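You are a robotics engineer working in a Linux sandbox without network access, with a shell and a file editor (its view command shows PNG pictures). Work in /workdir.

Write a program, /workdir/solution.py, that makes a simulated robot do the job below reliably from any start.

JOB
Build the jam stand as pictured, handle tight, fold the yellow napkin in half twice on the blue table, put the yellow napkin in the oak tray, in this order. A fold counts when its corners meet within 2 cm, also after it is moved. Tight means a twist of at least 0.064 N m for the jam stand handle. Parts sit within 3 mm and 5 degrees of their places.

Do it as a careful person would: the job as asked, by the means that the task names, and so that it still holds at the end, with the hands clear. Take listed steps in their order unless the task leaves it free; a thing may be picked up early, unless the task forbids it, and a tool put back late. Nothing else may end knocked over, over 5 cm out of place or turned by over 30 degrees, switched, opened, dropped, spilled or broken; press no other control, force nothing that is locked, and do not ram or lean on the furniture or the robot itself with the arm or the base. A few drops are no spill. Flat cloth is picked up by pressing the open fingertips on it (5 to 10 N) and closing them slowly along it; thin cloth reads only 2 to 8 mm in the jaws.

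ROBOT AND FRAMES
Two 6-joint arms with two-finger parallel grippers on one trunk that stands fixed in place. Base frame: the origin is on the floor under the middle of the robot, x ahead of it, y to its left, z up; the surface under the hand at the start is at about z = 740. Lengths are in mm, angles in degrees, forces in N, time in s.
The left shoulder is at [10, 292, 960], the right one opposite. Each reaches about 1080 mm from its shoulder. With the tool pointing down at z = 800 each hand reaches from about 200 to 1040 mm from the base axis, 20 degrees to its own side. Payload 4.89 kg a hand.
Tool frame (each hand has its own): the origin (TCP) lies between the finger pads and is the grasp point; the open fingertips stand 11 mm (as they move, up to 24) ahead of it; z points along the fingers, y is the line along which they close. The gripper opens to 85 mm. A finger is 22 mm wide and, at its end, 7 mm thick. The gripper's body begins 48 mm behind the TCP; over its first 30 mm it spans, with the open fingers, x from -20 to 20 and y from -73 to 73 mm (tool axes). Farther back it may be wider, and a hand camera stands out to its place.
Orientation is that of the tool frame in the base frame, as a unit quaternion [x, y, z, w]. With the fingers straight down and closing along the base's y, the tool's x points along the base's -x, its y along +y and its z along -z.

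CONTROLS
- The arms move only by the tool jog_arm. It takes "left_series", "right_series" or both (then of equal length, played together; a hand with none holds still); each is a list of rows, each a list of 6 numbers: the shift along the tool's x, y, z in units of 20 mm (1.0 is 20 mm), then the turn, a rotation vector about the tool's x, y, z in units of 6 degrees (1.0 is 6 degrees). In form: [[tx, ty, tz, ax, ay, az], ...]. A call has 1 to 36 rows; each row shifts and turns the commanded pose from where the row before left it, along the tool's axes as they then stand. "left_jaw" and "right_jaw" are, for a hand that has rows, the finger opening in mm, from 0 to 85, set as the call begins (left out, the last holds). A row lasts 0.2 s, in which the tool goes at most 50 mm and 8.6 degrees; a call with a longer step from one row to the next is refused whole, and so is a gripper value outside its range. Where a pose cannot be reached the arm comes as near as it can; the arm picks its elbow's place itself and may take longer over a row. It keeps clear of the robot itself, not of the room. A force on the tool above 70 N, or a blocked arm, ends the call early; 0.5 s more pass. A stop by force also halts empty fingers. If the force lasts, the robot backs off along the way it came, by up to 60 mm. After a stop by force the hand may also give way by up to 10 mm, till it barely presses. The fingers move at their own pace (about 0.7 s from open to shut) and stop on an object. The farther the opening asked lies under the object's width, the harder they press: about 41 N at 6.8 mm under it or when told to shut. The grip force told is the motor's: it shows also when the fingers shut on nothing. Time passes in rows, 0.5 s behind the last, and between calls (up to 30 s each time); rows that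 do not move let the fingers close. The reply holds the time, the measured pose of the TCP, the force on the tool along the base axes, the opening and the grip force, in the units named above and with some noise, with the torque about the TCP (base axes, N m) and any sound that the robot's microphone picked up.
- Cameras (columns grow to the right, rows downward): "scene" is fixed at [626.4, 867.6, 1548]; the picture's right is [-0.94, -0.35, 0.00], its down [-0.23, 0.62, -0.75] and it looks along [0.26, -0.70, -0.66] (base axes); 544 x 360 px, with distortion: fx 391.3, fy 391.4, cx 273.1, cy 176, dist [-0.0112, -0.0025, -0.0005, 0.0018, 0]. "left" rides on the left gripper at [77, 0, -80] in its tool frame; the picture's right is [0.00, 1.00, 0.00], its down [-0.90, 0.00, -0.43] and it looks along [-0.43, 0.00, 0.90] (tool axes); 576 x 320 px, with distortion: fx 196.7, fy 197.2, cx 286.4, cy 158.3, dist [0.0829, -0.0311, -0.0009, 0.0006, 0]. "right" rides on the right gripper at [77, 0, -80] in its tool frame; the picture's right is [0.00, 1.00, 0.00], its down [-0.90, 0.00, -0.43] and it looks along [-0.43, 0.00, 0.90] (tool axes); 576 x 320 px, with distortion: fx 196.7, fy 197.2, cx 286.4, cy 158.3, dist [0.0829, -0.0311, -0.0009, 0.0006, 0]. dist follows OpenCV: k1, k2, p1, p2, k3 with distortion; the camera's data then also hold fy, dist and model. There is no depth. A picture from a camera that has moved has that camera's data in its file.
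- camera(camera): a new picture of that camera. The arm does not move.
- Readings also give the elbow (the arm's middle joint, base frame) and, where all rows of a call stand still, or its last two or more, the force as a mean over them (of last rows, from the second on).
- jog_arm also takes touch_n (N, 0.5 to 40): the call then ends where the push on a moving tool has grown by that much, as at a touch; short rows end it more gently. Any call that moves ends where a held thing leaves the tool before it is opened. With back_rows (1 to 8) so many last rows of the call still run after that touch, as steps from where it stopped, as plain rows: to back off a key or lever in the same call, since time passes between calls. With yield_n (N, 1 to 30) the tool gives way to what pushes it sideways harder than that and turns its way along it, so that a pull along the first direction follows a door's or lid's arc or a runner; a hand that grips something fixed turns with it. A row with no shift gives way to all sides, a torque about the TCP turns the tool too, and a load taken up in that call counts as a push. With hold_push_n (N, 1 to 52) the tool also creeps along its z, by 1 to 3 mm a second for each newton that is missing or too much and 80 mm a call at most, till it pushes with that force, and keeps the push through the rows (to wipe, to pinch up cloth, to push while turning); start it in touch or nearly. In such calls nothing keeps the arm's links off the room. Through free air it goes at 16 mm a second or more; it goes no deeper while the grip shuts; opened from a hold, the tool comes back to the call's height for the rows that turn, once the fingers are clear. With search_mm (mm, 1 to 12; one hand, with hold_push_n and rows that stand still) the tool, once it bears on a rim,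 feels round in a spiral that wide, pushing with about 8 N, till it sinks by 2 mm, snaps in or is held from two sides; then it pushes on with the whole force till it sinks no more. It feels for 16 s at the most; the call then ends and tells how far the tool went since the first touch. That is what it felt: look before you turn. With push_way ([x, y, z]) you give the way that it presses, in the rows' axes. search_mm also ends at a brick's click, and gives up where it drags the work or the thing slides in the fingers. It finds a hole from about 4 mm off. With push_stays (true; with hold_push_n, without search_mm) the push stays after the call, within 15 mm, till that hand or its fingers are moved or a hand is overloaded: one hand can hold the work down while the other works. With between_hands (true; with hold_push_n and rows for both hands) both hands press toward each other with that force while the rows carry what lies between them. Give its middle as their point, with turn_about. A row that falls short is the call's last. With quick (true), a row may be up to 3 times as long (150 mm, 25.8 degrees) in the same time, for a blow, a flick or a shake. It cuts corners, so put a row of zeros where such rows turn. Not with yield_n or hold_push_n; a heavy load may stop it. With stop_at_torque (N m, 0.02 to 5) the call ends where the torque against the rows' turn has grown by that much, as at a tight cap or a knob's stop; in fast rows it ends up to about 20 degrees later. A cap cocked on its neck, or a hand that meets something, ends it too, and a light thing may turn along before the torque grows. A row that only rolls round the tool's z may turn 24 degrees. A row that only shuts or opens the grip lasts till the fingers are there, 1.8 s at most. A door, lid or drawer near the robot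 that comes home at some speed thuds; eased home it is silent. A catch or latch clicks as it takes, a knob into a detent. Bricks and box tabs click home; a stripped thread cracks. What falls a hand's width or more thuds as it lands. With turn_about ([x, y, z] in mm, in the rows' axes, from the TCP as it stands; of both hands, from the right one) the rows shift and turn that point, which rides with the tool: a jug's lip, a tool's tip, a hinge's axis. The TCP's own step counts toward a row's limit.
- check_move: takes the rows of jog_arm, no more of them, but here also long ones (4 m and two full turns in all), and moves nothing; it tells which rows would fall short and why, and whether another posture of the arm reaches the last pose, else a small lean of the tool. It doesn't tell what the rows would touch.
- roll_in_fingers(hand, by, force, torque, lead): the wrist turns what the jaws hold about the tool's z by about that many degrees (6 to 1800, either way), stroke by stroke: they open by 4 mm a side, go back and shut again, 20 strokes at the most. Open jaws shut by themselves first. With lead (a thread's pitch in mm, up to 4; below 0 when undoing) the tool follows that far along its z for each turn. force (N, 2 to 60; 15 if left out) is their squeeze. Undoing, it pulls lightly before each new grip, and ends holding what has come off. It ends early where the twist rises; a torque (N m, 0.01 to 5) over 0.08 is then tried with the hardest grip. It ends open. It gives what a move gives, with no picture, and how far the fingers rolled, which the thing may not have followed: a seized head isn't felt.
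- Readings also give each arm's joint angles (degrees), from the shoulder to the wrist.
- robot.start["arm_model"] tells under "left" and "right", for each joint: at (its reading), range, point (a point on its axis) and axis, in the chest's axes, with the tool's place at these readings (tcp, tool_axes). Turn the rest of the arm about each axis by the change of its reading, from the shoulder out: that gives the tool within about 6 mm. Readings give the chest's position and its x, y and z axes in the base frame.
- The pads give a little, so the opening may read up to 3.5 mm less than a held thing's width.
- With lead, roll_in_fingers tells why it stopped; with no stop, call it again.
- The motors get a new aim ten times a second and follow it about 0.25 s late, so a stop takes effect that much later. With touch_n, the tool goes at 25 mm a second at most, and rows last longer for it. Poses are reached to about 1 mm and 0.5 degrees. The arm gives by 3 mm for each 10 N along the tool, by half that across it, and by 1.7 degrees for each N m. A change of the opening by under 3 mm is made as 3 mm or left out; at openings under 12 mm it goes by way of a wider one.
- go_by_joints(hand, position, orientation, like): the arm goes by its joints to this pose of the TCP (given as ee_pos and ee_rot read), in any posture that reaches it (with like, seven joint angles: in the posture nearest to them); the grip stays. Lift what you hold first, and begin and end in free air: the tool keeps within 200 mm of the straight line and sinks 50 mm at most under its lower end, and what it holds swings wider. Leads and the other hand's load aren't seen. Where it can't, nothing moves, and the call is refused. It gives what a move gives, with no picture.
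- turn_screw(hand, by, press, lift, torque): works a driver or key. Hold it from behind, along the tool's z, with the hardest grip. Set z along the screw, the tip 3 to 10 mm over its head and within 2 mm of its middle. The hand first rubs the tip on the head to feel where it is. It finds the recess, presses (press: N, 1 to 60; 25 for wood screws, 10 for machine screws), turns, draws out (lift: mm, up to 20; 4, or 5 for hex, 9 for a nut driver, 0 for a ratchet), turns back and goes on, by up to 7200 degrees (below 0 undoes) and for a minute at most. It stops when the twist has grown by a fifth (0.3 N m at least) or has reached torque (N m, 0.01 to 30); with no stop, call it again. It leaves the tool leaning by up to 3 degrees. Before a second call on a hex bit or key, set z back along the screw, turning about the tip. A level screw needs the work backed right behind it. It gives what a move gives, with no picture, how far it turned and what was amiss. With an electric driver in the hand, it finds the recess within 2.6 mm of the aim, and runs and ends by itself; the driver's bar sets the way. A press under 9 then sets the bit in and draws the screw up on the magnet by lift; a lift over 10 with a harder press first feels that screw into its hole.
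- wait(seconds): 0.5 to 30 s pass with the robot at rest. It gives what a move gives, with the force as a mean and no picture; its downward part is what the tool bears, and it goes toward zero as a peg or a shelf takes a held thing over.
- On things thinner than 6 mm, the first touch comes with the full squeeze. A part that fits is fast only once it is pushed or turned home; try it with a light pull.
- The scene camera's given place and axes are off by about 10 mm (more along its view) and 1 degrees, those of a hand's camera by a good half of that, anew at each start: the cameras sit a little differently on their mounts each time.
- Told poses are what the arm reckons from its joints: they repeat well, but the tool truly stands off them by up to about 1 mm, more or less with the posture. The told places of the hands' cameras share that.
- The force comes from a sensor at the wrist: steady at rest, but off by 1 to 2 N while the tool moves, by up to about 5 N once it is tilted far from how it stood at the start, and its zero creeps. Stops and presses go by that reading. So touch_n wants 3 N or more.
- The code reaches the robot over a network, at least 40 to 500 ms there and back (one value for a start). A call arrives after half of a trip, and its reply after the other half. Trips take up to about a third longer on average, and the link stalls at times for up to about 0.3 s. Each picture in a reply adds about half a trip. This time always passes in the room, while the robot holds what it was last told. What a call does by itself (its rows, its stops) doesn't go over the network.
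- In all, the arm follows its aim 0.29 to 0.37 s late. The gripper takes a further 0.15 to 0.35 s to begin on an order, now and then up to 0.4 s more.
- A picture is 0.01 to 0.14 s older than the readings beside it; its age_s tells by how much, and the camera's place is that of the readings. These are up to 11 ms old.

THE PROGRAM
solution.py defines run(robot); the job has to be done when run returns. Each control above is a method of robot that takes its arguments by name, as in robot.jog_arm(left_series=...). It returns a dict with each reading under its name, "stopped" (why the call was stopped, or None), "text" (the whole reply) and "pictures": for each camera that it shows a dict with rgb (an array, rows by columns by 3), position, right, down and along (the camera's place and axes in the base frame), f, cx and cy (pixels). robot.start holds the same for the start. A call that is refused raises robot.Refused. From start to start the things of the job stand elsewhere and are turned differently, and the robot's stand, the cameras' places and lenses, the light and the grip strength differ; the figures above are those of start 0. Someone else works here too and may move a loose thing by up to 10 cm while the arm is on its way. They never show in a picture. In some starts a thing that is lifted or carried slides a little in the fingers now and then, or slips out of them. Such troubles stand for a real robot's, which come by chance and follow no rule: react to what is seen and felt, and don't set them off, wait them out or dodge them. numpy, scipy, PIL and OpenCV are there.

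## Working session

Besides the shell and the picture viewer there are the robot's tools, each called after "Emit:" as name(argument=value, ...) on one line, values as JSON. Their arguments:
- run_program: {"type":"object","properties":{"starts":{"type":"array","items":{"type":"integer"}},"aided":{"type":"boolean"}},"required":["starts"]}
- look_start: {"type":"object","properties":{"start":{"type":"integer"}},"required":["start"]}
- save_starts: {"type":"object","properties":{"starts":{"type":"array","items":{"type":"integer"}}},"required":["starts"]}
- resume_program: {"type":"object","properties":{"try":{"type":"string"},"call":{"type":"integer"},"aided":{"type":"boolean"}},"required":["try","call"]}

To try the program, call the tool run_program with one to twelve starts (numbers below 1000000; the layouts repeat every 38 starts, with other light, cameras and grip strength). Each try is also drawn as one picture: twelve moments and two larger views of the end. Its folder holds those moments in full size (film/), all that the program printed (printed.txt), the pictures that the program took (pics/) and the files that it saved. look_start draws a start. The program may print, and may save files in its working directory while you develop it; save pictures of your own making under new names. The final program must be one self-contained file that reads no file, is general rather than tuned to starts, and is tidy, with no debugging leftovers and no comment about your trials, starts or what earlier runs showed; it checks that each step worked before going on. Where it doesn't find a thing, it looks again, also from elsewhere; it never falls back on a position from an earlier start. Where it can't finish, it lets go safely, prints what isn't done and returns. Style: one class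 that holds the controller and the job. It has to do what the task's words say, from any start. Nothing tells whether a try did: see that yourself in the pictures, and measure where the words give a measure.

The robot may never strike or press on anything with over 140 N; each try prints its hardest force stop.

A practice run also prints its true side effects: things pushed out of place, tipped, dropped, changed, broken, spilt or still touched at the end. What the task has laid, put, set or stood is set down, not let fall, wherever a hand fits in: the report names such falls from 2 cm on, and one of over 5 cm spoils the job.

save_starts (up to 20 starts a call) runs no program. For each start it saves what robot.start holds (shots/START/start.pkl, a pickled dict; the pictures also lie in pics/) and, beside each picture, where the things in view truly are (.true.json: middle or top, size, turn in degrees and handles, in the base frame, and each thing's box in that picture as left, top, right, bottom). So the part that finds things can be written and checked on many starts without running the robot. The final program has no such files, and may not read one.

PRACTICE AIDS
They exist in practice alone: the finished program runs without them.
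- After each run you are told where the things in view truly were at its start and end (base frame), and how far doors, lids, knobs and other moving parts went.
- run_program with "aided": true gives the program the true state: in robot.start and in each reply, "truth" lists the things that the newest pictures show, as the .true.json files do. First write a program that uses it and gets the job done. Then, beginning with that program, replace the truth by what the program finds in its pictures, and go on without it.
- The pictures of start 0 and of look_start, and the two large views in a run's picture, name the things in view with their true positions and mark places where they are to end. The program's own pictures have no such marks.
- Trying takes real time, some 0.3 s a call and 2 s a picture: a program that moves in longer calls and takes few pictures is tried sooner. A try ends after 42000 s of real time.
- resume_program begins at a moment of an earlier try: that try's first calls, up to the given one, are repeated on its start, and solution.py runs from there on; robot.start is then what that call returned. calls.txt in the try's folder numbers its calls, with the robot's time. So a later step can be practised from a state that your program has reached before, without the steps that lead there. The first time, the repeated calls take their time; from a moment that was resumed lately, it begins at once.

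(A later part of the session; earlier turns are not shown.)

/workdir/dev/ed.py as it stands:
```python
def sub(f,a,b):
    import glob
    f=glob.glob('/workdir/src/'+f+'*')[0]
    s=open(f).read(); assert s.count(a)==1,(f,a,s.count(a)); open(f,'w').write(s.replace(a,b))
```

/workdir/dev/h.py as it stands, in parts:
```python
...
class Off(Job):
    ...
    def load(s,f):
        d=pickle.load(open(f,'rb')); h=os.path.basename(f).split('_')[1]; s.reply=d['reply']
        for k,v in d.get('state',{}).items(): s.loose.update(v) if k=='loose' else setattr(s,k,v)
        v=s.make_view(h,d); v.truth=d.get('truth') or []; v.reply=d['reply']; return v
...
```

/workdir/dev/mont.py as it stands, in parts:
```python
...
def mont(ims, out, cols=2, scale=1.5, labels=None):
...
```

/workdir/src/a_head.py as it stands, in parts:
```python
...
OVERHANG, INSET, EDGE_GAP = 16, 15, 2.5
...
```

```bash
cd /workdir; for s in 1002 1003 1012 1013 1014 1015 1016 1017 1018 1019 1020 1021; do echo "== $s"; grep -E "HITCH|INJECT|STANCE|PLAN (sp|mar|ras)" runs/032_start$s/log.txt | sed -e "s/Hitch(//" -e 's/, 0, 6))/)/' | tr -s ' ' | cut -c1-150 | uniq | head -14; done
```

```text
== 1002
HITCH 'the raspberry is no longer where it was')
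 STANCE ('block', (-26) [ 0. 0. 100.] 0.0 [([873.0, -445.0, 804.0], -107.0, 0), ([922.0, -460.0, 804.0], -107.0, 0)]
 STANCE ('base', (32) [ 0. 0. 100.] 0.0 [([710.0, -339.0, 804.0], -83.0, 0), ([922.0, -460.0, 804.0], -107.0, 0)]
 STANCE ('block', (26) [ 0. 0. 100.] 0.0 [([710.0, -339.0, 804.0], -83.0, 0), ([922.0, -460.0, 804.0], -107.0, 0)]
INJECT drop spoon after rows 4
HITCH 'injected drop')
 STANCE ('block', (26) [ 0. 0. 100.] 0.0 [([710.0, -339.0, 804.0], -83.0, 0), ([916.0, -459.0, 804.0], -162.0, 8)]
HITCH 'the spoon is not in the jaws')
 STANCE ('block', (26) [-12.8 0.4 99.2] -72.28920768459705 [([710.0, -339.0, 804.0], -83.0, 0), ([915.0, -460.0, 804.0], -167.0, 7)]
 STANCE ('base', (-32) [ 0. 0. 100.] 0.0 [([710.0, -339.0, 804.0], -83.0, 0), ([647.0, -348.0, 804.0], -70.0, 0)]
== 1003
 STANCE ('block', (-26) [ 0. 0. 100.] 0.0 [([740.0, -459.0, 804.0], -78.0, 0), ([791.0, -448.0, 804.0], -78.0, 0)]
 STANCE ('base', (32) [ 0. 0. 100.] 0.0 [([710.0, -314.0, 804.0], -95.0, 0), ([791.0, -448.0, 804.0], -78.0, 0)]
 STANCE ('block', (26) [ 0. 0. 100.] 0.0 [([710.0, -314.0, 804.0], -95.0, 0), ([791.0, -448.0, 804.0], -78.0, 0)]
INJECT drop spoon after rows 12
HITCH 'injected drop')
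 PLAN spoon [ 749. -390.8 740. 143.2] False 0 29
 PLAN spoon [ 750.2 -389.8 740. 142.2] False -2 29
 PLAN spoon [ 801.4 -345.3 740. -91.2] True 0 0
 PLAN spoon [ 802.1 -344.4 740. -90.3] True 0 0
 STANCE ('base', (-32) [ 0. 0. 100.] 12.132389352470923 [([710.0, -314.0, 804.0], -95.0, 0), ([646.0, -308.0, 804.0], 97.0, 0)]
 STANCE ('base', (-32) [ 0. 0. 100.] 0.0 [([710.0, -314.0, 804.0], -95.0, 0), ([646.0, -308.0, 804.0], 84.0, 0)]
== 1012
 STANCE ('block', (-26) [ 0. 0. 100.] -0.0 [([801.0, -457.0, 804.0], -104.0, 0), ([852.0, -469.0, 804.0], -104.0, 0)]
 STANCE ('base', (32) [ 0. 0. 100.] 0.0 [([708.0, -272.0, 804.0], -88.0, 1), ([852.0, -469.0, 804.0], -104.0, 0)]
 STANCE ('block', (26) [ 0. 0. 100.] -0.0 [([708.0, -272.0, 804.0], -88.0, 1), ([852.0, -469.0, 804.0], -104.0, 0)]
INJECT drop spoon after rows 2
HITCH 'injected drop')
 STANCE ('block', (26) [ 0. 0. 100.] 0.0 [([708.0, -272.0, 804.0], -88.0, 1), ([853.0, -467.0, 804.0], -105.0, 1)]
 STANCE ('base', (-32) [ 0. 0. 100.] -0.0 [([708.0, -272.0, 804.0], -88.0, 0), ([644.0, -274.0, 804.0], -90.0, 0)]
== 1013
INJECT topple
HITCH 'injected topple')
 STANCE ('block', (-26) [ 0. 0. 100.] 0.0 [([760.0, -450.0, 804.0], -67.0, 0), ([808.0, -430.0, 804.0], -67.0, 0)]
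 STANCE ('base', (32) [ 0. 0. 100.] 0.0 [([720.0, -283.0, 804.0], -86.0, 0), ([808.0, -430.0, 804.0], -67.0, 0)]
 STANCE ('block', (26) [ 0. 0. 100.] 0.0 [([720.0, -283.0, 804.0], -86.0, 0), ([808.0, -430.0, 804.0], -67.0, 0)]
 STANCE ('base', (-32) [ 0. 0. 100.] 0.0 [([720.0, -283.0, 804.0], -86.0, 0), ([656.0, -288.0, 804.0], -86.0, 0)]
== 1014
 STANCE ('block', (-26) [ 0. 0. 100.] 0.0 [([783.0, -450.0, 804.0], -83.0, 0), ([835.0, -444.0, 804.0], -83.0, 0)]
INJECT drop spoon after rows 4
HITCH 'injected drop')
 STANCE ('block', (-26) [ 0. 0. 100.] 0.0 [([785.0, -449.0, 804.0], -87.0, 0), ([837.0, -443.0, 804.0], -83.0, 0)]
 STANCE ('base', (32) [ 0. 0. 100.] -4.1452264059439585 [([733.0, -286.0, 804.0], -93.0, 0), ([837.0, -443.0, 804.0], -83.0, 0)]
 STANCE ('base', (32) [ 0. 0. 100.] -0.0 [([732.0, -286.0, 804.0], -89.0, 0), ([837.0, -443.0, 804.0], -83.0, 0)]
 STANCE ('block', (26) [ 0. 0. 100.] -0.0 [([732.0, -286.0, 804.0], -89.0, 0), ([837.0, -443.0, 804.0], -83.0, 0)]
 STANCE ('base', (-32) [ 0. 0. 100.] -0.0 [([732.0, -286.0, 804.0], -89.0, 0), ([669.0, -288.0, 804.0], -89.0, 0)]
== 1015
 STANCE ('block', (-26) [ 0. 0. 100.] 0.0 [([826.0, -436.0, 804.0], -98.0, 0), ([878.0, -443.0, 804.0], -98.0, 0)]
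INJECT drop spoon after rows 7
HITCH 'injected drop')
HITCH 'not found: spoon')
 STANCE ('block', (-26) [ 0. 0. 100.] 0.0 [([854.0, -440.0, 808.0], -98.0, 39), ([885.0, -444.0, 804.0], -98.0, 8)]
HITCH 'the spoon is not in the jaws')
 STANCE ('block', (-26) [ 0. 0. 100.] 0.0 [([854.0, -440.0, 808.0], -98.0, 39), ([885.0, -444.0, 804.0], -98.0, 8)]
HITCH 'the spoon is not in the jaws')
 STANCE ('block', (-26) [ 0. 0. 100.] 0.0 [([854.0, -440.0, 808.0], -98.0, 39), ([885.0, -444.0, 804.0], -98.0, 8)]
HITCH 'the spoon is not in the jaws')
 STANCE ('block', (-26) [ 0. 0. 100.] 0.0 [([854.0, -440.0, 808.0], -98.0, 39), ([885.0, -444.0, 804.0], -98.0, 8)]
HITCH 'the spoon is not in the jaws')
== 1016
 STANCE ('block', (-26) [ 0. 0. 100.] 0.0 [([810.0, -446.0, 804.0], -108.0, 0), ([860.0, -462.0, 804.0], -108.0, 0)]
INJECT drop spoon after rows 12
HITCH 'injected drop')
HITCH 'not found: spoon')
 STANCE ('block', (26) [ 0. 0. 100.] 0.0 [([755.0, -382.0, 798.0], -100.0, 0), ([860.0, -462.0, 804.0], -108.0, 0)]
 STANCE ('base', (32) [ 0. 0. 100.] 0.0 [([755.0, -382.0, 798.0], -99.0, 0), ([707.0, -319.0, 804.0], -94.0, 0)]
 PLAN spoon [ 771.5 -421.4 740. -66.9] True 26 26
HITCH 'the lying spoon is no longer where it was')
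HITCH 'not found: spoon')
== 1017
INJECT topple
HITCH 'injected topple')
 STANCE ('block', (-26) [ 0. 0. 100.] 0.0 [([788.0, -445.0, 804.0], -75.0, 0), ([839.0, -432.0, 804.0], -75.0, 0)]
 STANCE ('base', (32) [ 0. 0. 100.] -0.0 [([712.0, -340.0, 804.0], -100.0, 1), ([839.0, -432.0, 804.0], -75.0, 0)]
 STANCE ('block', (26) [ 0. 0. 100.] 0.0 [([712.0, -340.0, 804.0], -100.0, 1), ([839.0, -432.0, 804.0], -75.0, 0)]
 STANCE ('base', (-32) [ 0. 0. 100.] -0.0 [([711.0, -341.0, 804.0], -100.0, 0), ([648.0, -330.0, 804.0], -100.0, 0)]
== 1018
 STANCE ('block', (-26) [ 0. 0. 100.] 0.0 [([797.0, -455.0, 804.0], -74.0, 0), ([847.0, -441.0, 804.0], -74.0, 0)]
INJECT drop spoon after rows 9
HITCH 'injected drop')
HITCH 'not found: spoon')
== 1019
 STANCE ('block', (-26) [ 0. 0. 100.] -0.0 [([866.0, -470.0, 804.0], -82.0, 0), ([918.0, -463.0, 804.0], -82.0, 0)]
INJECT drop spoon after rows 4
HITCH 'injected drop')
 STANCE ('block', (-26) [ 0. 0. 100.] 4.013410792251989 [([860.0, -474.0, 804.0], -77.0, 0), ([911.0, -464.0, 804.0], -80.0, 0)]
 STANCE ('base', (32) [ 0. 0. 100.] -0.0 [([712.0, -321.0, 804.0], -97.0, 0), ([911.0, -464.0, 804.0], -80.0, 0)]
 STANCE ('block', (26) [ 0. 0. 100.] 0.0 [([712.0, -321.0, 804.0], -97.0, 0), ([911.0, -464.0, 804.0], -80.0, 0)]
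 STANCE ('base', (-32) [ 0. 0. 100.] -0.0 [([712.0, -321.0, 804.0], -97.0, 0), ([648.0, -315.0, 804.0], -95.0, 0)]
== 1020
 STANCE ('block', (-26) [ 0. 0. 100.] 0.0 [([738.0, -450.0, 804.0], -91.0, 0), ([790.0, -451.0, 804.0], -91.0, 0)]
 STANCE ('base', (32) [ 0. 0. 100.] -0.0 [([728.0, -279.0, 804.0], -87.0, 0), ([790.0, -451.0, 804.0], -91.0, 0)]
 STANCE ('block', (26) [ 0. 0. 100.] 0.0 [([728.0, -279.0, 804.0], -87.0, 0), ([790.0, -451.0, 804.0], -91.0, 0)]
INJECT drop spoon after rows 2
HITCH 'injected drop')
 STANCE ('block', (26) [ 0. 0. 100.] 0.0 [([728.0, -279.0, 804.0], -87.0, 0), ([788.0, -454.0, 804.0], -90.0, 0)]
 STANCE ('base', (-32) [ 0. 0. 100.] 0.0 [([728.0, -279.0, 804.0], -87.0, 0), ([665.0, -283.0, 804.0], -84.0, 0)]
== 1021
 STANCE ('block', (-26) [ 0. 0. 100.] 0.0 [([817.0, -450.0, 804.0], -104.0, 0), ([868.0, -463.0, 804.0], -104.0, 0)]
INJECT drop spoon after rows 5
HITCH 'injected drop')
HITCH 'not found: spoon')
```

```bash
cd /workdir; cp /tmp/f_napkin_031.py src/f_napkin.py; cd dev; cat > _e.py <<'E'
from ed import sub
sub('f_', "(self.table_edge - 2 - done, start + span * done,", "(self.table_edge - 2 + 2 * done, start + span * done,")
sub('f_', "left - right - 2 * INSET - 2,", "left - right - 2 * INSET + 4,")
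E
python _e.py; cd ..; for d in runs/0{19,21,29,30,31,32}_start*; do f=$d/log.txt; [ -f $f ] || f=$d/printed.txt; grep -E "left the tool|slipped out" $f | grep -v HITCH | head -2 | sed -e "s|^|$d |" -e 's/F \[.*\] w/w/' | cut -c6-150; done; cd dev; cat > _t.py <<'E'
from h import *
from mont import mont
ims=[];names=[]
for s,pat,k in ((1002,'stance',-1),(1002,'stance',-2),(1002,'stance',-3),(1015,'stance',-1),(1015,'survey',-1),(1021,'survey',-1),(1021,'survey',-6),(1018,'survey',-6),(1018,'survey',-5)):
    f=sorted(glob.glob(f'../runs/032_start{s}/p*_{pat}*.pkl'))[k]
    j=Off(); v=j.load(f); ims.append(v.rgb.astype(np.uint8)); names.append(f[12:30])
mont(ims,'../view/a.png',3,1,names)
E
python _t.py
```

```text
019_start38 168 R 409.1 travel<bring<fit_round [811.8, -201.4, 953.7] w 45.1 0.1 stopped in row 7 (right hand): the held thing left the tool; the
019_start41 122 R 312.3 travel<bring<fit_round [803.4, -329.3, 940.9] w 44.8 0.0 stopped in row 6 (right hand): the held thing left the tool; the
019_start41 320 L 684.2 fold_again [577.5, -96.6, 818.4] w 3.2 38.2 stopped in row 7 (right hand): the held thing left the tool; the commanded po
019_start45 22 R 42.7 travel<bring<stand_handle [976.0, -265.1, 894.7] w 0.0 30.3 stopped in row 4 (right hand): the held thing left the tool; th
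019_start47 243 L 547.0 fold_again [577.5, -81.7, 829.4] w 1.5 41.0 stopped in row 8 (right hand): the held thing left the tool; the commanded po
019_start47 243 R 547.0 fold_again [744.9, -79.4, 849.3] w 0.0 0.1 stopped in row 8 (right hand): the held thing left the tool; the commanded pos
021_start57 21 R 50.0 take_lying<stand_handle [993.3, -283.4, 815.8] w 0.0 26.9 stopped in row 5 (right hand): the held thing left the tool; the 
021_start61 125 R 340.1 travel<bring<fit_part [652.3, -301.2, 890.9] w 13.3 0.2 stopped in row 23 (right hand): the held thing left the tool; the
029_start111 48 R 187.9 take_standing<fit_part [834.2, -201.3, 821.8] w 45.2 0.0 stopped in row 4 (right hand): the held thing left the tool; the
029_start27 22 R 50.2 travel<bring<stand_handle [951.8, -315.4, 888.6] w 0.0 31.4 stopped in row 7 (right hand): the held thing left the tool; th
029_start28 159 R 435.4 straighten_spoon<fit_part [642.1, -315.7, 852.6] w 12.0 0.3 stopped in row 1 (right hand): the held thing left the tool; 
029_start29 163 R 457.0 straighten_spoon<fit_part [645.5, -330.6, 852.5] w 15.1 0.0 stopped in row 3 (right hand): the held thing left the tool; 
029_start30 23 R 57.5 take_lying<stand_handle [1017.0, -277.9, 813.4] w 0.0 28.3 stopped in row 5 (right hand): the held thing left the tool; the
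029_start30 36 R 98.3 take_lying<stand_handle [1021.4, -276.7, 812.4] w 0.0 29.8 stopped in row 5 (right hand): the held thing left the tool; the
030_start51 21 R 50.9 take_lying<stand_handle [1006.8, -280.3, 816.0] w 0.0 25.3 stopped in row 5 (right hand): the held thing left the tool; the
030_start51 32 R 88.2 take_lying<stand_handle [1006.0, -264.1, 816.3] w 0.0 26.4 stopped in row 5 (right hand): the held thing left the tool; the
030_start63 169 R 452.4 take_lying<fit_part [675.9, -541.2, 795.0] w 0.0 31.7 stopped in row 3 (right hand): the held thing left the tool; the co
030_start63 187 R 513.5 touch_down<seat<fit_part [635.6, -283.5, 833.0] w 0.0 35.5 stopped in row 11 (right hand): the held thing left the tool; 
030_start64 22 R 51.5 travel<bring<stand_handle [981.5, -301.4, 863.7] w 0.0 24.2 stopped in row 5 (right hand): the held thing left the tool; th
030_start66 164 R 424.8 touch_down<seat<fit_part [706.0, -317.2, 875.7] w 12.9 0.1 stopped in row 4 (right hand): the held thing left the tool; t
030_start67 108 R 354.6 travel<bring<fit_part [805.4, -304.5, 944.4] w 45.2 0.0 stopped in row 5 (right hand): the held thing left the tool; the 
030_start67 212 R 600.6 touch_down<seat<fit_part [708.7, -338.3, 857.3] w 12.1 0.0 stopped in row 11 (right hand): the held thing left the tool; 
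```

View /workdir/view/a.png

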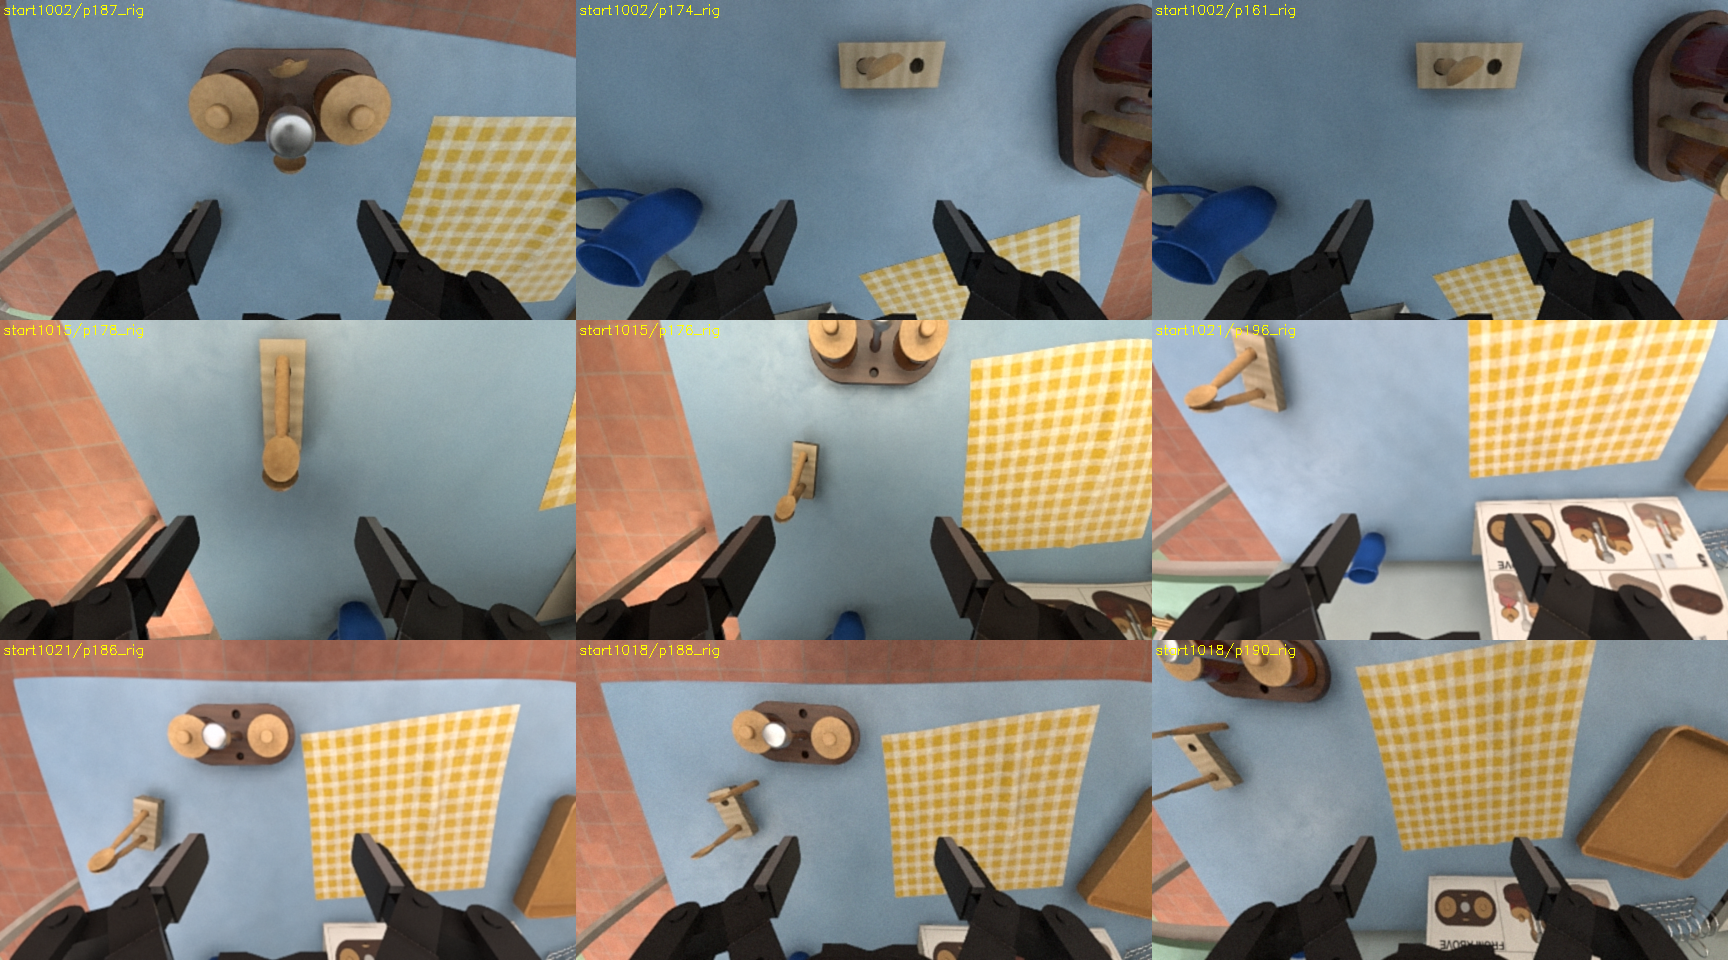

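```bash
cd /workdir; wc -l src/*.py; cat src/a_head.py src/b_vision.py
```

```text
  158 src/a_head.py
  289 src/b_vision.py
  171 src/c_move.py
  129 src/d_find.py
  330 src/e_stand.py
  173 src/f_napkin.py
   13 src/g_run.py
    3 src/z_end.py
 1266 total
"""Builds the jam stand, folds the napkin in half twice and lays it in the tray.

Lengths are in mm, angles in degrees, forces in N. The place of a thing is [x, y, z, yaw],
with z at its foot. The pose of a hand is (position of the TCP, rotation matrix).
"""
from contextlib import suppress
from types import SimpleNamespace

import cv2
import numpy as np
from scipy.ndimage import gaussian_filter, gaussian_filter1d
from scipy.optimize import least_squares
from scipy.spatial.transform import Rotation, Slerp

TABLE = 740.0
UP = np.array([0.0, 0.0, 1.0])
DOWN = np.diag([-1.0, 1.0, -1.0])
CAMERA = np.array([77.0, 0.0, -80.0])
HANDS = ('left', 'right')
SIDE = {'left': 1, 'right': -1}
STILL = [0.0] * 6


def spin(axis, angle):
    return Rotation.from_rotvec(unit(axis) * angle, degrees=True).as_matrix()


def rx(angle):
    return spin((1, 0, 0), angle)


def ry(angle):
    return spin((0, 1, 0), angle)


def rz(angle):
    return spin((0, 0, 1), angle)


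def unit(vector):
    return np.asarray(vector, float) / np.linalg.norm(vector, axis=-1, keepdims=True)


def apart(a, b):
    """Level distance between two points or places."""
    return np.hypot(a[0] - b[0], a[1] - b[1])


def askew(R, S):
    """Angle between two turns."""
    return np.degrees(Rotation.from_matrix(R.T @ S).magnitude())


def wrap(angle, period):
    return (angle + period / 2) % period - period / 2


def shifted(place, offset):
    """The place that lies at an offset in the axes of another one."""
    return np.r_[place[:3] + rz(place[3]) @ offset, place[3]]


def solid(*levels, straight=(0, 0)):
    """Corners of a convex body from (height, radius) levels, round or with straight sides."""
    return np.array([rz(90 * quarter + angle)[:, 0] * radius + (x * straight[0] / 2, y * straight[1] / 2, height)
                     for height, radius in levels
                     for quarter, (x, y) in enumerate(((1, 1), (-1, 1), (-1, -1), (1, -1)))
                     for angle in range(0, 91, 10)])


def shape(bodies, colour, contrast, level, period=0, face=None):
    """A thing to look for: its convex bodies, its colour, the contrast that shows its outline best, the
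    height of its widest part, its symmetry in yaw and, if only one face stands out, the bodies of that face."""
    return SimpleNamespace(bodies=bodies, colour=colour, contrast=contrast, level=level, period=period, face=face or bodies)


def lying(middle, slope, height, grip, width, pitch):
    """How a part lies: where its middle is from its foot, the slope and the height of its axis. And how it is
    taken to be stood up: how far from its foot, its width there, and the angle between it and the fingers."""
    return SimpleNamespace(middle=middle, slope=slope, height=height, grip=grip, width=width, pitch=pitch)


def laid(bodies, name):
    """The bodies of a part that lies along x, with its middle at the origin and its foot toward -x."""
    part = LYING[name]
    return [(body - part.middle * UP) @ ry(90 - part.slope).T + part.height * UP for body in bodies]


# The parts and their number. The base is long in y, the spoon block in x.
PARTS = {'base': 1, 'block': 1, 'handle': 1, 'marmalade': 1, 'raspberry': 1, 'lid': 2, 'spoon': 2}
BASE_TOP, RECESS_FLOOR, HOLE_FLOOR, STUD, THREAD = 22, 13, 6, 9, 3
RECESS_AT, HOLE_AT, BLOCK_HOLE_AT, POT_HEIGHT, LID_PLUG, KNOB_AT = 53, 32, 26, 60, 6, 111
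HANDLE = [solid((0, 8), (11, 8), (18, 5)), solid((18, 5), (93, 5)), solid((93, 5), (99, 14), (112, 14), (116, 9))]
OVAL = solid(*[(99 - 17 * np.cos(angle), 12.2 * np.sin(angle)) for angle in np.linspace(0, np.pi, 9)])
SPOON = [solid((0, 4.5), (45, 6), (64, 5.8), (84, 3.7)), np.c_[0.6 * np.maximum(OVAL[:, 0], 0) - 3.6, OVAL[:, 1:]]]
POT, JAM = [solid((0, 28), (POT_HEIGHT, 28))], [solid((4, 24), (44, 24))]
LID = [solid((LID_PLUG, 28), (9, 28)), solid((0, 9), (27, 9), (29, 6))]

# The seats of the parts, those of the base in the order of the leaflet, and how deep they are.
SEATS = {'base': [('handle', (0, 0, BASE_TOP)), ('marmalade', (0, RECESS_AT, RECESS_FLOOR)), ('raspberry', (0, -RECESS_AT, RECESS_FLOOR))]
         + [('lid', (0, side * RECESS_AT, RECESS_FLOOR + POT_HEIGHT - LID_PLUG)) for side in (1, -1)]
         + [('spoon', (side * HOLE_AT, 0, HOLE_FLOOR)) for side in (1, -1)],
         'block': [('spoon', (side * BLOCK_HOLE_AT, 0, HOLE_FLOOR)) for side in (-1, 1)]}
DEPTHS = {'handle': STUD - THREAD, 'marmalade': BASE_TOP - RECESS_FLOOR, 'raspberry': BASE_TOP - RECESS_FLOOR,
          'lid': LID_PLUG, 'spoon': BASE_TOP - HOLE_FLOOR}

# How standing parts are taken: height of the grip, opening before it, width in the jaws.
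GRIPS = {'marmalade': (57, 72, 56), 'raspberry': (57, 72, 56), 'lid': (39, 35, 17.6), 'spoon': (106, 40, 23.7)}
LYING = {'handle': lying(58, 3.4, 11.3, 70, 9.7, 72), 'spoon': lying(58, 0, 6, 60, 11.7, 72),
         'marmalade': lying(24, 0, 28, 38, 56, 45), 'raspberry': lying(24, 0, 28, 38, 56, 45)}

SHAPES = {
    'base': shape([solid((2, 45), (4, 47), (19, 47), (BASE_TOP, 45), straight=(0, 92))], 'walnut', 'dark', 22, 180),
    'block': shape([solid((0, 1), (22, 1), straight=(98, 38))], 'ash', 'tint', 22, 180),
    'handle': shape(HANDLE, 'steel', 'odd', 112),
    'marmalade': shape(POT, 'marmalade', 'red glow', 44, face=[solid((44, 24))]),
    'raspberry': shape(POT, 'raspberry', 'red glow', 44, face=[solid((44, 24))]),
    'lid': shape(LID, 'beech', 'glow', 9),
    'spoon': shape(SPOON, 'beech', 'glow', 99, 180),
    'lying handle': shape(laid(HANDLE, 'handle'), 'steel', 'odd', 11, 360),
    'lying marmalade': shape(laid(POT, 'marmalade'), 'marmalade', 'red', 28, 360, laid(JAM, 'marmalade')),
    'lying raspberry': shape(laid(POT, 'raspberry'), 'raspberry', 'red', 28, 360, laid(JAM, 'raspberry')),
    'lying spoon': shape(laid(SPOON, 'spoon'), 'beech', 'tint', 6, 360),
    'tray': shape([solid((0, 18), (35, 22), straight=(216, 216))], 'oak', 'tint', 35, 90),
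}
# The shapes in which each part may be found loose on the table.
FORMS = {part: [part] * (part not in ('handle', 'spoon')) + ['lying ' + part] * (part in LYING) for part in PARTS}

# The napkin is pinched with this opening, so far inside its hem, which takes up so much of its length.
PINCH, PINCH_INSET, GATHER = 42, 10, 16
# Its corners are laid so far over the table's edge. There all layers are taken, so far from the hem and from the table.
OVERHANG, INSET, EDGE_GAP = 16, 15, 2.5

# Spots of the table over which the right hand looks for the parts.
LOOKOUTS = [(745, -340), (900, -400), (720, -500), (900, -200), (680, -200), (780, -40)]


class Job:
    """The controller of both arms and the job that they do."""

    class Hitch(Exception):
        """A step did not go as it should."""

    def __init__(self, robot):
        self.robot = robot
        self.reply = robot.start
        self.aim = {hand: self.pose(hand) for hand in HANDS}
        self.idle_wrench = {hand: self.wrench(hand) for hand in HANDS}
        self.mounting = {hand: np.zeros(6) for hand in HANDS}
        self.blue = {}
        self.loose = {form: [] for forms in FORMS.values() for form in forms}
        self.riders = {'base': [], 'block': list(SEATS['block'])}
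        self.held = None
        self.tight = False
        self.napkin = None
        self.table_edge = None
        self.crest = None

    # ---- Seeing ----

    def look(self, hand):
        return self.make_view(hand, self.robot.camera(camera=hand)['pictures'][hand])

    def make_view(self, hand, picture):
        """A picture with its camera, the pixels not hidden by the fingers and its colour classes."""
        view = SimpleNamespace(
            rgb=picture['rgb'].astype(np.float32), lens=picture['dist'],
            focal=np.array([picture['f'], picture['fy']]), centre=np.array([picture['cx'], picture['cy']]),
            told=(np.array(picture['position']), np.array([picture[k] for k in ('right', 'down', 'along')]).T))
        self.mount(view, self.mounting[hand])
        view.free = ~self.cover(view, self.fingers(hand))
        self.classify(hand, view)
        return view

    def fingers(self, hand):
        """Convex bodies round the fingers of a hand as they now stand."""
        p, R = self.pose(hand)
        half, tip = self.width(hand) / 2, self.tip(self.width(hand))
        links = ([(14, half - 3, tip + 4), (14, half + 12, tip + 4), (16, half - 4, tip - 45), (16, half + 22, tip - 45)],
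                 [(18, half - 4, tip - 38), (18, half + 26, tip - 30), (22, 0, -52), (22, half + 42, -42)])
        return [p + np.array([(e * x, s * y, z) for x, y, z in link for e in (1, -1)]) @ R.T for link in links for s in (1, -1)]

    def classify(self, hand, view):
        """Sorts the pixels by their colour against that of the blue table, allowing for red lost by overexposure."""
        smooth = cv2.GaussianBlur(view.rgb, (0, 0), 0.7)
        logs, clipped = np.log(smooth + 8), smooth > 248
        tones = np.dstack([logs[..., 0] - logs[..., 2], logs[..., 0] - logs[..., 1], logs.mean(2)])
        view.blank = clipped[..., 0] & clipped[..., 2]
        if hand not in self.blue:
            found, seen = self.sample(view, tones, self.grid(view.eye, 450, TABLE, 8), view.free & ~clipped[..., 2])
            found = found[seen & (found[..., 0] > -0.7)]
            self.blue[hand] = np.median(found[found[:, 0] < np.percentile(found[:, 0], 8) + 0.12], 0)
        blue = self.blue[hand]
        warm, red, light = np.moveaxis(tones - blue, 2, 0)
        r, g, b = np.moveaxis((view.rgb + 8) * np.float32(np.exp([-blue[0], blue[1] - blue[0], 0])), 2, 0)
        scale, tint = np.float32(np.exp(blue[2])), np.tanh(np.log(r / b) / 0.6)
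        around = (np.float32(cv2.medianBlur(np.uint8(tint * 120 + 128), 61)) - 128) / 120
        view.contrasts = {'tint': tint, 'odd': np.tanh((tint - around) / 0.22), 'glow': (r - b) / scale, 'dark': -b / scale,
                          'red': np.log(r / g), 'red glow': (r - g) / scale}
        lost = clipped[..., 0] * np.maximum((warm - red) / 0.54 - warm, 0)
        plain, restored = self.colours(warm, red, light), self.colours(warm + lost, red + lost, light)
        view.colours = {name: np.float32(plain[name] | restored[name]) for name in plain}

    @staticmethod
    def colours(warm, red, light):
        """Masks of the materials, from the logs of red over blue, of red over green and of the brightness."""
        return {
            'table': abs(warm) < 0.25,
            'steel': (warm > 0.1) & (warm < 0.36) & (light > -0.6),
            'walnut': (warm > 0.36) & (warm < 1) & (red > 0.52 * warm) & (red < 0.8 * warm) & (light < 0.25),
            'marmalade': ((warm > 1.2) & (red > 0.55) & (red < 0.62 * warm)
                          | (warm > 0.5) & (red > 0.55 * warm) & (red < 0.8 * warm) & (light > 0.05)),
            'raspberry': (warm > 0.3) & (red > 0.82 * warm),
            'beech': (warm > 0.62) & (warm < 1.02) & (abs(red - 0.46 * warm) < 0.045),
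            'ash': (warm > 0.42) & (warm < 0.95) & (abs(red - 0.47 * warm) < 0.045),
            'oak': (warm > 0.72) & (warm < 1.3) & (abs(red - 0.435 * warm) < 0.055),
            'yellow': (warm > 0.8) & (red < 0.16 + 0.2 * warm),
            'cloth': (warm > 0.33) & (red < 0.16 + 0.2 * warm) & (light > -0.6)}

    @staticmethod
    def mount(view, error):
        """Places the camera of a view, given the shift and turn by which it is off its told place."""
        view.eye = view.told[0] + view.told[1] @ error[:3]
        view.axes = view.told[1] @ Rotation.from_rotvec(error[3:], degrees=True).as_matrix()

    @staticmethod
    def project(view, points):
        """Pixels of points in the base frame; far outside the picture where they can't be in it."""
        local = (points - view.eye) @ view.axes
        x, y = np.moveaxis(local[..., :2] / np.maximum(local[..., 2:], 1), -1, 0)
        k1, k2, p1, p2, k3 = view.lens
        r = np.minimum(x * x + y * y, 2.8)
        gain = 1 + r * (k1 + r * (k2 + r * k3))
        bent = np.stack([x * gain + 2 * p1 * x * y + p2 * (r + 2 * x * x),
                         y * gain + 2 * p2 * x * y + p1 * (r + 2 * y * y)], -1)
        return np.clip(bent * view.focal + view.centre, -9999, 9999).astype(np.float32)

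    def cover(self, view, bodies):
        """The pixels that convex bodies cover."""
        mask = np.zeros(view.rgb.shape[:2], np.uint8)
        for body in bodies:
            cv2.fillConvexPoly(mask, cv2.convexHull(np.int32(self.project(view, body) * 8)), 1, shift=3)
        return mask > 0

    def sample(self, view, image, points, free=None):
        """Values of an image at a table of points, and which of these are in sight."""
        pixels = self.project(view, points)
        free = view.free if free is None else free
        return (cv2.remap(image, pixels, None, cv2.INTER_LINEAR, borderMode=cv2.BORDER_REPLICATE),
                cv2.remap(np.uint8(free), pixels, None, cv2.INTER_NEAREST) > 0)

    @staticmethod
    def grid(centre, half, z, step):
        steps = np.arange(-half, half + step / 2, step)
        x, y = np.meshgrid(centre[0] + steps, centre[1] + steps, indexing='ij')
        return np.dstack([x, y, np.full_like(x, z)])

    @staticmethod
    def placed(bodies, place):
        return [body @ rz(place[3]).T + place[:3] for body in bodies]

    def outline(self, view, bodies):
        """Points all round the silhouettes of convex bodies, with their outward normals."""
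        points, normals = [], []
        for body in bodies:
            local = (body - view.eye) @ view.axes
            flat = np.float32(local[:, :2] / local[:, 2:] * view.focal)
            hull = cv2.convexHull(flat, returnPoints=False)[:, 0]
            hull = np.r_[hull, hull[0]]
            run = np.r_[0, np.cumsum(np.linalg.norm(np.diff(flat[hull], axis=0), axis=1))]
            stops = np.arange(1, run[-1], max(2, run[-1] / 200))
            before, at, after = (np.transpose([np.interp(stops + d, run, c) for c in body[hull].T]) for d in (-1, 0, 1))
            normal = unit(np.cross(after - before, at - view.eye))
            points.append(at)
            normals.append(normal * np.sign(((at - body.mean(0)) * normal).sum(1))[:, None])
        return np.vstack(points), np.vstack(normals)

    def fit(self, view, name, guess, hidden=(), play=(20, 20, 0, 20), reach=7):
        """Moves a shape onto the edges in a view.

        hidden: bodies that may stand in front of it. play: how far each number of the guess may be off.
        Returns the place, the share of the outline that is in sight, and the share of that on an edge.
        """
        kind, place, grow = SHAPES[name], np.array(guess, float), 0.0
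        free = view.free & (cv2.dilate(np.uint8(self.cover(view, hidden)), np.ones((5, 5), np.uint8)) == 0)
        image = view.contrasts[kind.contrast]
        stiff = 4 / np.maximum(np.r_[np.multiply(play, (1, 1, 1, kind.period > 0)), 1], 1e-3) ** 2
        for span in (reach, reach / 2 + 1, 3, 2.5):
            bodies = self.placed(kind.face, place)
            if ((np.vstack(bodies) - view.eye) @ view.axes[:, 2]).min() < 20:
                return place, 0.0, 0.0
            points, normals = self.outline(view, bodies)
            pixel = np.linalg.norm(points - view.eye, axis=1).mean() / view.focal[0]
            margin, count = 10, int(4 * span / pixel) + 1
            offsets = np.arange(-count - margin, count + margin + 1) * pixel / 4 + grow
            values, seen = self.sample(view, image, points[:, None] + offsets[:, None] * normals[:, None], free)
            outer = self.sample(view, image, (points + 2 * pixel * normals)[None], ~self.cover(view, bodies))[1][0]
            inner = ~outer & self.sample(view, image, points[None], np.ones_like(free))[1][0]
            seen = seen.all(1) & outer
            sight = seen.sum() / max((~inner).sum(), 1)
            if seen.sum() < 12:
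                return place, 0.0, 0.0
            fall = -gaussian_filter1d(values[seen], 3, axis=1, order=1)[:, margin:-margin]
            best, sharp = fall.argmax(1), fall.max(1)
            real = (best > 0) & (best < 2 * count) & (sharp > max(0.25 * np.median(sharp), 0.006))
            if real.sum() < 10:
                return place, sight, 0.0
            off, normals, arms = offsets[margin + best[real]], normals[seen][real], points[seen][real] - place[:3]
            rates = np.c_[normals, np.radians(np.cross(arms, normals)[:, 2]), np.ones(len(off))]
            weights = np.ones(len(off))
            for k in range(8):
                change = np.linalg.solve(rates.T * weights @ rates + np.diag(stiff),
                                         rates.T * weights @ off - stiff * np.r_[place - guess, 0])
                miss = off - rates @ change
                weights = 1 / (1 + (miss / max(0.4 * pixel, span / 2 ** k)) ** 2)
            place, grow = place + change[:4], np.clip(change[4], -2, 2)
        return place, sight, (abs(miss + change[4] - grow) < max(0.8, 0.8 * pixel)).sum() / seen.sum()

    def candidates(self, view, name, centre, reach, z=TABLE):
        """Rough places, with scores, where a patch of a thing's colour has its form."""
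        kind = SHAPES[name]
        size = np.linalg.norm(np.vstack(kind.face)[:, :2], axis=1).max()
        step = max(2.0, size / 40)
        half = int((size + 12) / step) + 1
        points = self.grid(centre, reach + size, z + kind.level, step)
        own, seen = self.sample(view, view.colours[kind.colour], points)
        seen = np.float32(seen)
        rim = cv2.getStructuringElement(cv2.MORPH_ELLIPSE, (2 * int(max(10 / step, 3)) + 1,) * 2)
        yaws, scores = np.arange(0, max(kind.period, 1), 6), []

        def share(kernel):
            total, count = (cv2.filter2D(image, -1, kernel / kernel.sum(), borderType=cv2.BORDER_CONSTANT)
                            for image in (own * seen, seen))
            return total / np.maximum(count, 0.7)

        for yaw in yaws:
            inside = np.zeros((2 * half + 1,) * 2, np.uint8)
            for body in self.placed(kind.face, np.array([0, 0, 0, yaw])):
                cv2.fillConvexPoly(inside, cv2.convexHull(np.int32((body[:, 1::-1] / step + half) * 8)), 1, shift=3)
            scores.append(share(inside) - share(cv2.dilate(inside, rim) - inside))
        score, turn, found = np.max(scores, 0), yaws[np.argmax(scores, 0)], []
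        score[abs(points[..., :2] - centre[:2]).max(2) > reach] = 0
        while score.max() > 0.27 and len(found) < 4:
            at = np.unravel_index(score.argmax(), score.shape)
            found.append((np.r_[points[at], turn[at]] - [0, 0, kind.level, 0], score[at]))
            score[np.linalg.norm(points - points[at], axis=2) < min(1.5 * size, 60)] = 0
        return found

    def bowl(self, view, due, contrast):
        """The place of a spoon's bowl straight below the camera, from the two ends of its patch; the due place if that is unclear."""
        points = self.grid(due, 30, due[2] + SHAPES['spoon'].level, 0.25)
        image = cv2.GaussianBlur(self.sample(view, view.contrasts[contrast], points)[0], (0, 0), 2)
        radius = np.linalg.norm(points[..., :2] - due[:2], axis=2)
        peak = np.unravel_index((cv2.GaussianBlur(image, (0, 0), 8) * (radius < 14)).argmax(), image.shape)
        labels = cv2.connectedComponents(np.uint8(image >= (image[peak] + np.median(image[abs(radius - 11) < 2])) / 2))[1]
        patch = points[labels == labels[peak]][:, :2]
        along = patch @ np.linalg.eigh(np.cov(patch.T, bias=True))[1][:, 1]
        if not 21 < np.ptp(along) < 28:
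            return due
        a, b = (patch[abs(along - end) < 6].mean(0) for end in (along.min(), along.max()))
        return np.r_[(a + b) / 2, due[2], np.degrees(np.arctan2(a[0] - b[0], b[1] - a[1]))]

    def from_above(self, views, colour, points):
        """For points on a level, the share of the views that see a colour there, and how many see them."""
        votes, count = np.zeros((2,) + points.shape[:2])
        for view in views:
            values, seen = self.sample(view, view.colours[colour], points, view.free & ~view.blank)
            seen &= np.linalg.norm(points - view.eye, axis=2) < 2.2 * (view.eye[2] - points[..., 2])
            votes += values * seen
            count += seen
        return votes / np.maximum(count, 1), count

    def cloth(self, views, centre, z=TABLE + 2):
        """The napkin as it lies: the points that it covers, the rectangle round them, and whether it is all in sight."""
        points = self.grid(centre, 420, z, 1.5)
        share, count = self.from_above(views, 'cloth', points)
        mask = np.uint8((share > 0.5) & (points[..., 0] > (self.table_edge or 0)))
        narrow, wide = (cv2.morphologyEx(mask, cv2.MORPH_CLOSE, np.ones((size, size), np.uint8)) for size in (3, 17))
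        mask = narrow | wide & (cv2.dilate(np.uint8(count == 0), np.ones((5, 5), np.uint8)))
        labels = cv2.connectedComponents(cv2.morphologyEx(mask, cv2.MORPH_OPEN, np.ones((5, 5), np.uint8)))[1]
        yellow = np.bincount(labels.ravel(), (self.from_above(views, 'yellow', points)[0] * (labels > 0)).ravel())
        if yellow.max() < 300:
            return None
        mask = labels == yellow.argmax()
        border = (cv2.dilate(np.uint8(mask), np.ones((5, 5), np.uint8)) > 0) & ~mask
        covered = points[mask][:, :2]
        yaw = wrap(cv2.minAreaRect(np.float32(covered))[2], 90)
        low, high = np.percentile(covered @ rz(yaw)[:2, :2], [0.5, 99.5], axis=0)
        return SimpleNamespace(points=covered, centre=rz(yaw) @ np.r_[(low + high) / 2, z], yaw=yaw,
                               size=(high - low) / 0.99, whole=(count[border] > 0).mean() > 0.97)

    def sightings(self, views, centre, z, search):
        """Directions, in each camera's axes, toward patches of the napkin's check that three views or more show."""
        points, half, tops, rows = self.grid(centre, 220, z, 1.0), 20, [], []
        for view in views:
            top, seen = self.sample(view, np.log((view.rgb[..., 2] + 20) / (view.rgb[..., 0] + 20)), points)
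            rays = points - view.eye
            seen &= (rays @ view.axes[:, 2]) * np.linalg.norm(rays, axis=2) / -rays[..., 2] < 520
            tops.append((cv2.GaussianBlur(top, (0, 0), 1.5), seen))
        for i, j in np.mgrid[33:408:24, 33:408:24].reshape(2, -1).T:
            wide = np.s_[i - half - search:i + half + search + 1, j - half - search:j + half + search + 1]
            showing = [k for k, (_, seen) in enumerate(tops) if seen[wide].all()]
            if len(showing) < 3:
                continue
            patch, row = tops[showing[0]][0][i - half:i + half + 1, j - half:j + half + 1], np.zeros((len(views), 3))
            if patch.std() < 0.08:
                continue
            for k in showing:
                score = cv2.matchTemplate(tops[k][0][wide], patch, cv2.TM_CCOEFF_NORMED)
                a, b = np.unravel_index(score.argmax(), score.shape)
                if score[a, b] > 0.8 and min(a, b) > 0 and max(a, b) < 2 * search:
                    fine = [(c[0] - c[2]) / (2 * (c[0] - 2 * c[1] + c[2])) for c in (score[a - 1:a + 2, b], score[a, b - 1:b + 2])]
                    row[k] = unit((points[i, j] + np.r_[np.add((a, b), fine) - search, 0] - views[k].eye) @ views[k].axes)
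            if row.any(1).sum() >= 3:
                rows.append(row)
        return np.array(rows)

    def solve_mounting(self, views, centre):
        """The camera's error at which the sightings of all views meet, or None if they don't."""
        def misses(error):
            for view in views:
                self.mount(view, error)
            eyes = np.array([view.eye for view in views])
            rays = np.einsum('kab,nkb->nka', np.array([view.axes for view in views]), sightings)
            across = (np.eye(3) - rays[..., None] * rays[..., None, :]) * used[..., None, None]
            meet = np.linalg.solve(across.sum(1), np.einsum('nkab,kb->na', across, eyes)[..., None])[..., 0]
            return np.einsum('nkab,nkb->nka', across, meet[:, None] - eyes)[used], np.median(meet[:, 2])

        def dissent(error):
            for view in views:
                self.mount(view, error)
            share, count = self.from_above(views, 'cloth', self.grid(centre, 260, z, 6))
            return (share * (1 - share) * count).sum()

        z, tilts = TABLE + 1, np.arange(-3.75, 4, 0.75)
        error = min((np.array([0, 0, 0, a, b, 0]) for a in tilts for b in tilts), key=dissent)
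        dissent(error)
        for search in (13, 5, 3):
            sightings = self.sightings(views, centre, z, search)
            if len(sightings) < 15:
                return None
            used = sightings.any(2)
            error = least_squares(lambda e: np.r_[misses(e)[0].ravel(), e / [6, 6, 6, 0.6, 0.6, 0.6]],
                                  error, loss='soft_l1', f_scale=0.5).x
            miss, z = misses(error)
        return error if np.median(np.linalg.norm(miss, axis=1)) < 0.4 and abs(z - TABLE) < 5 else None
```

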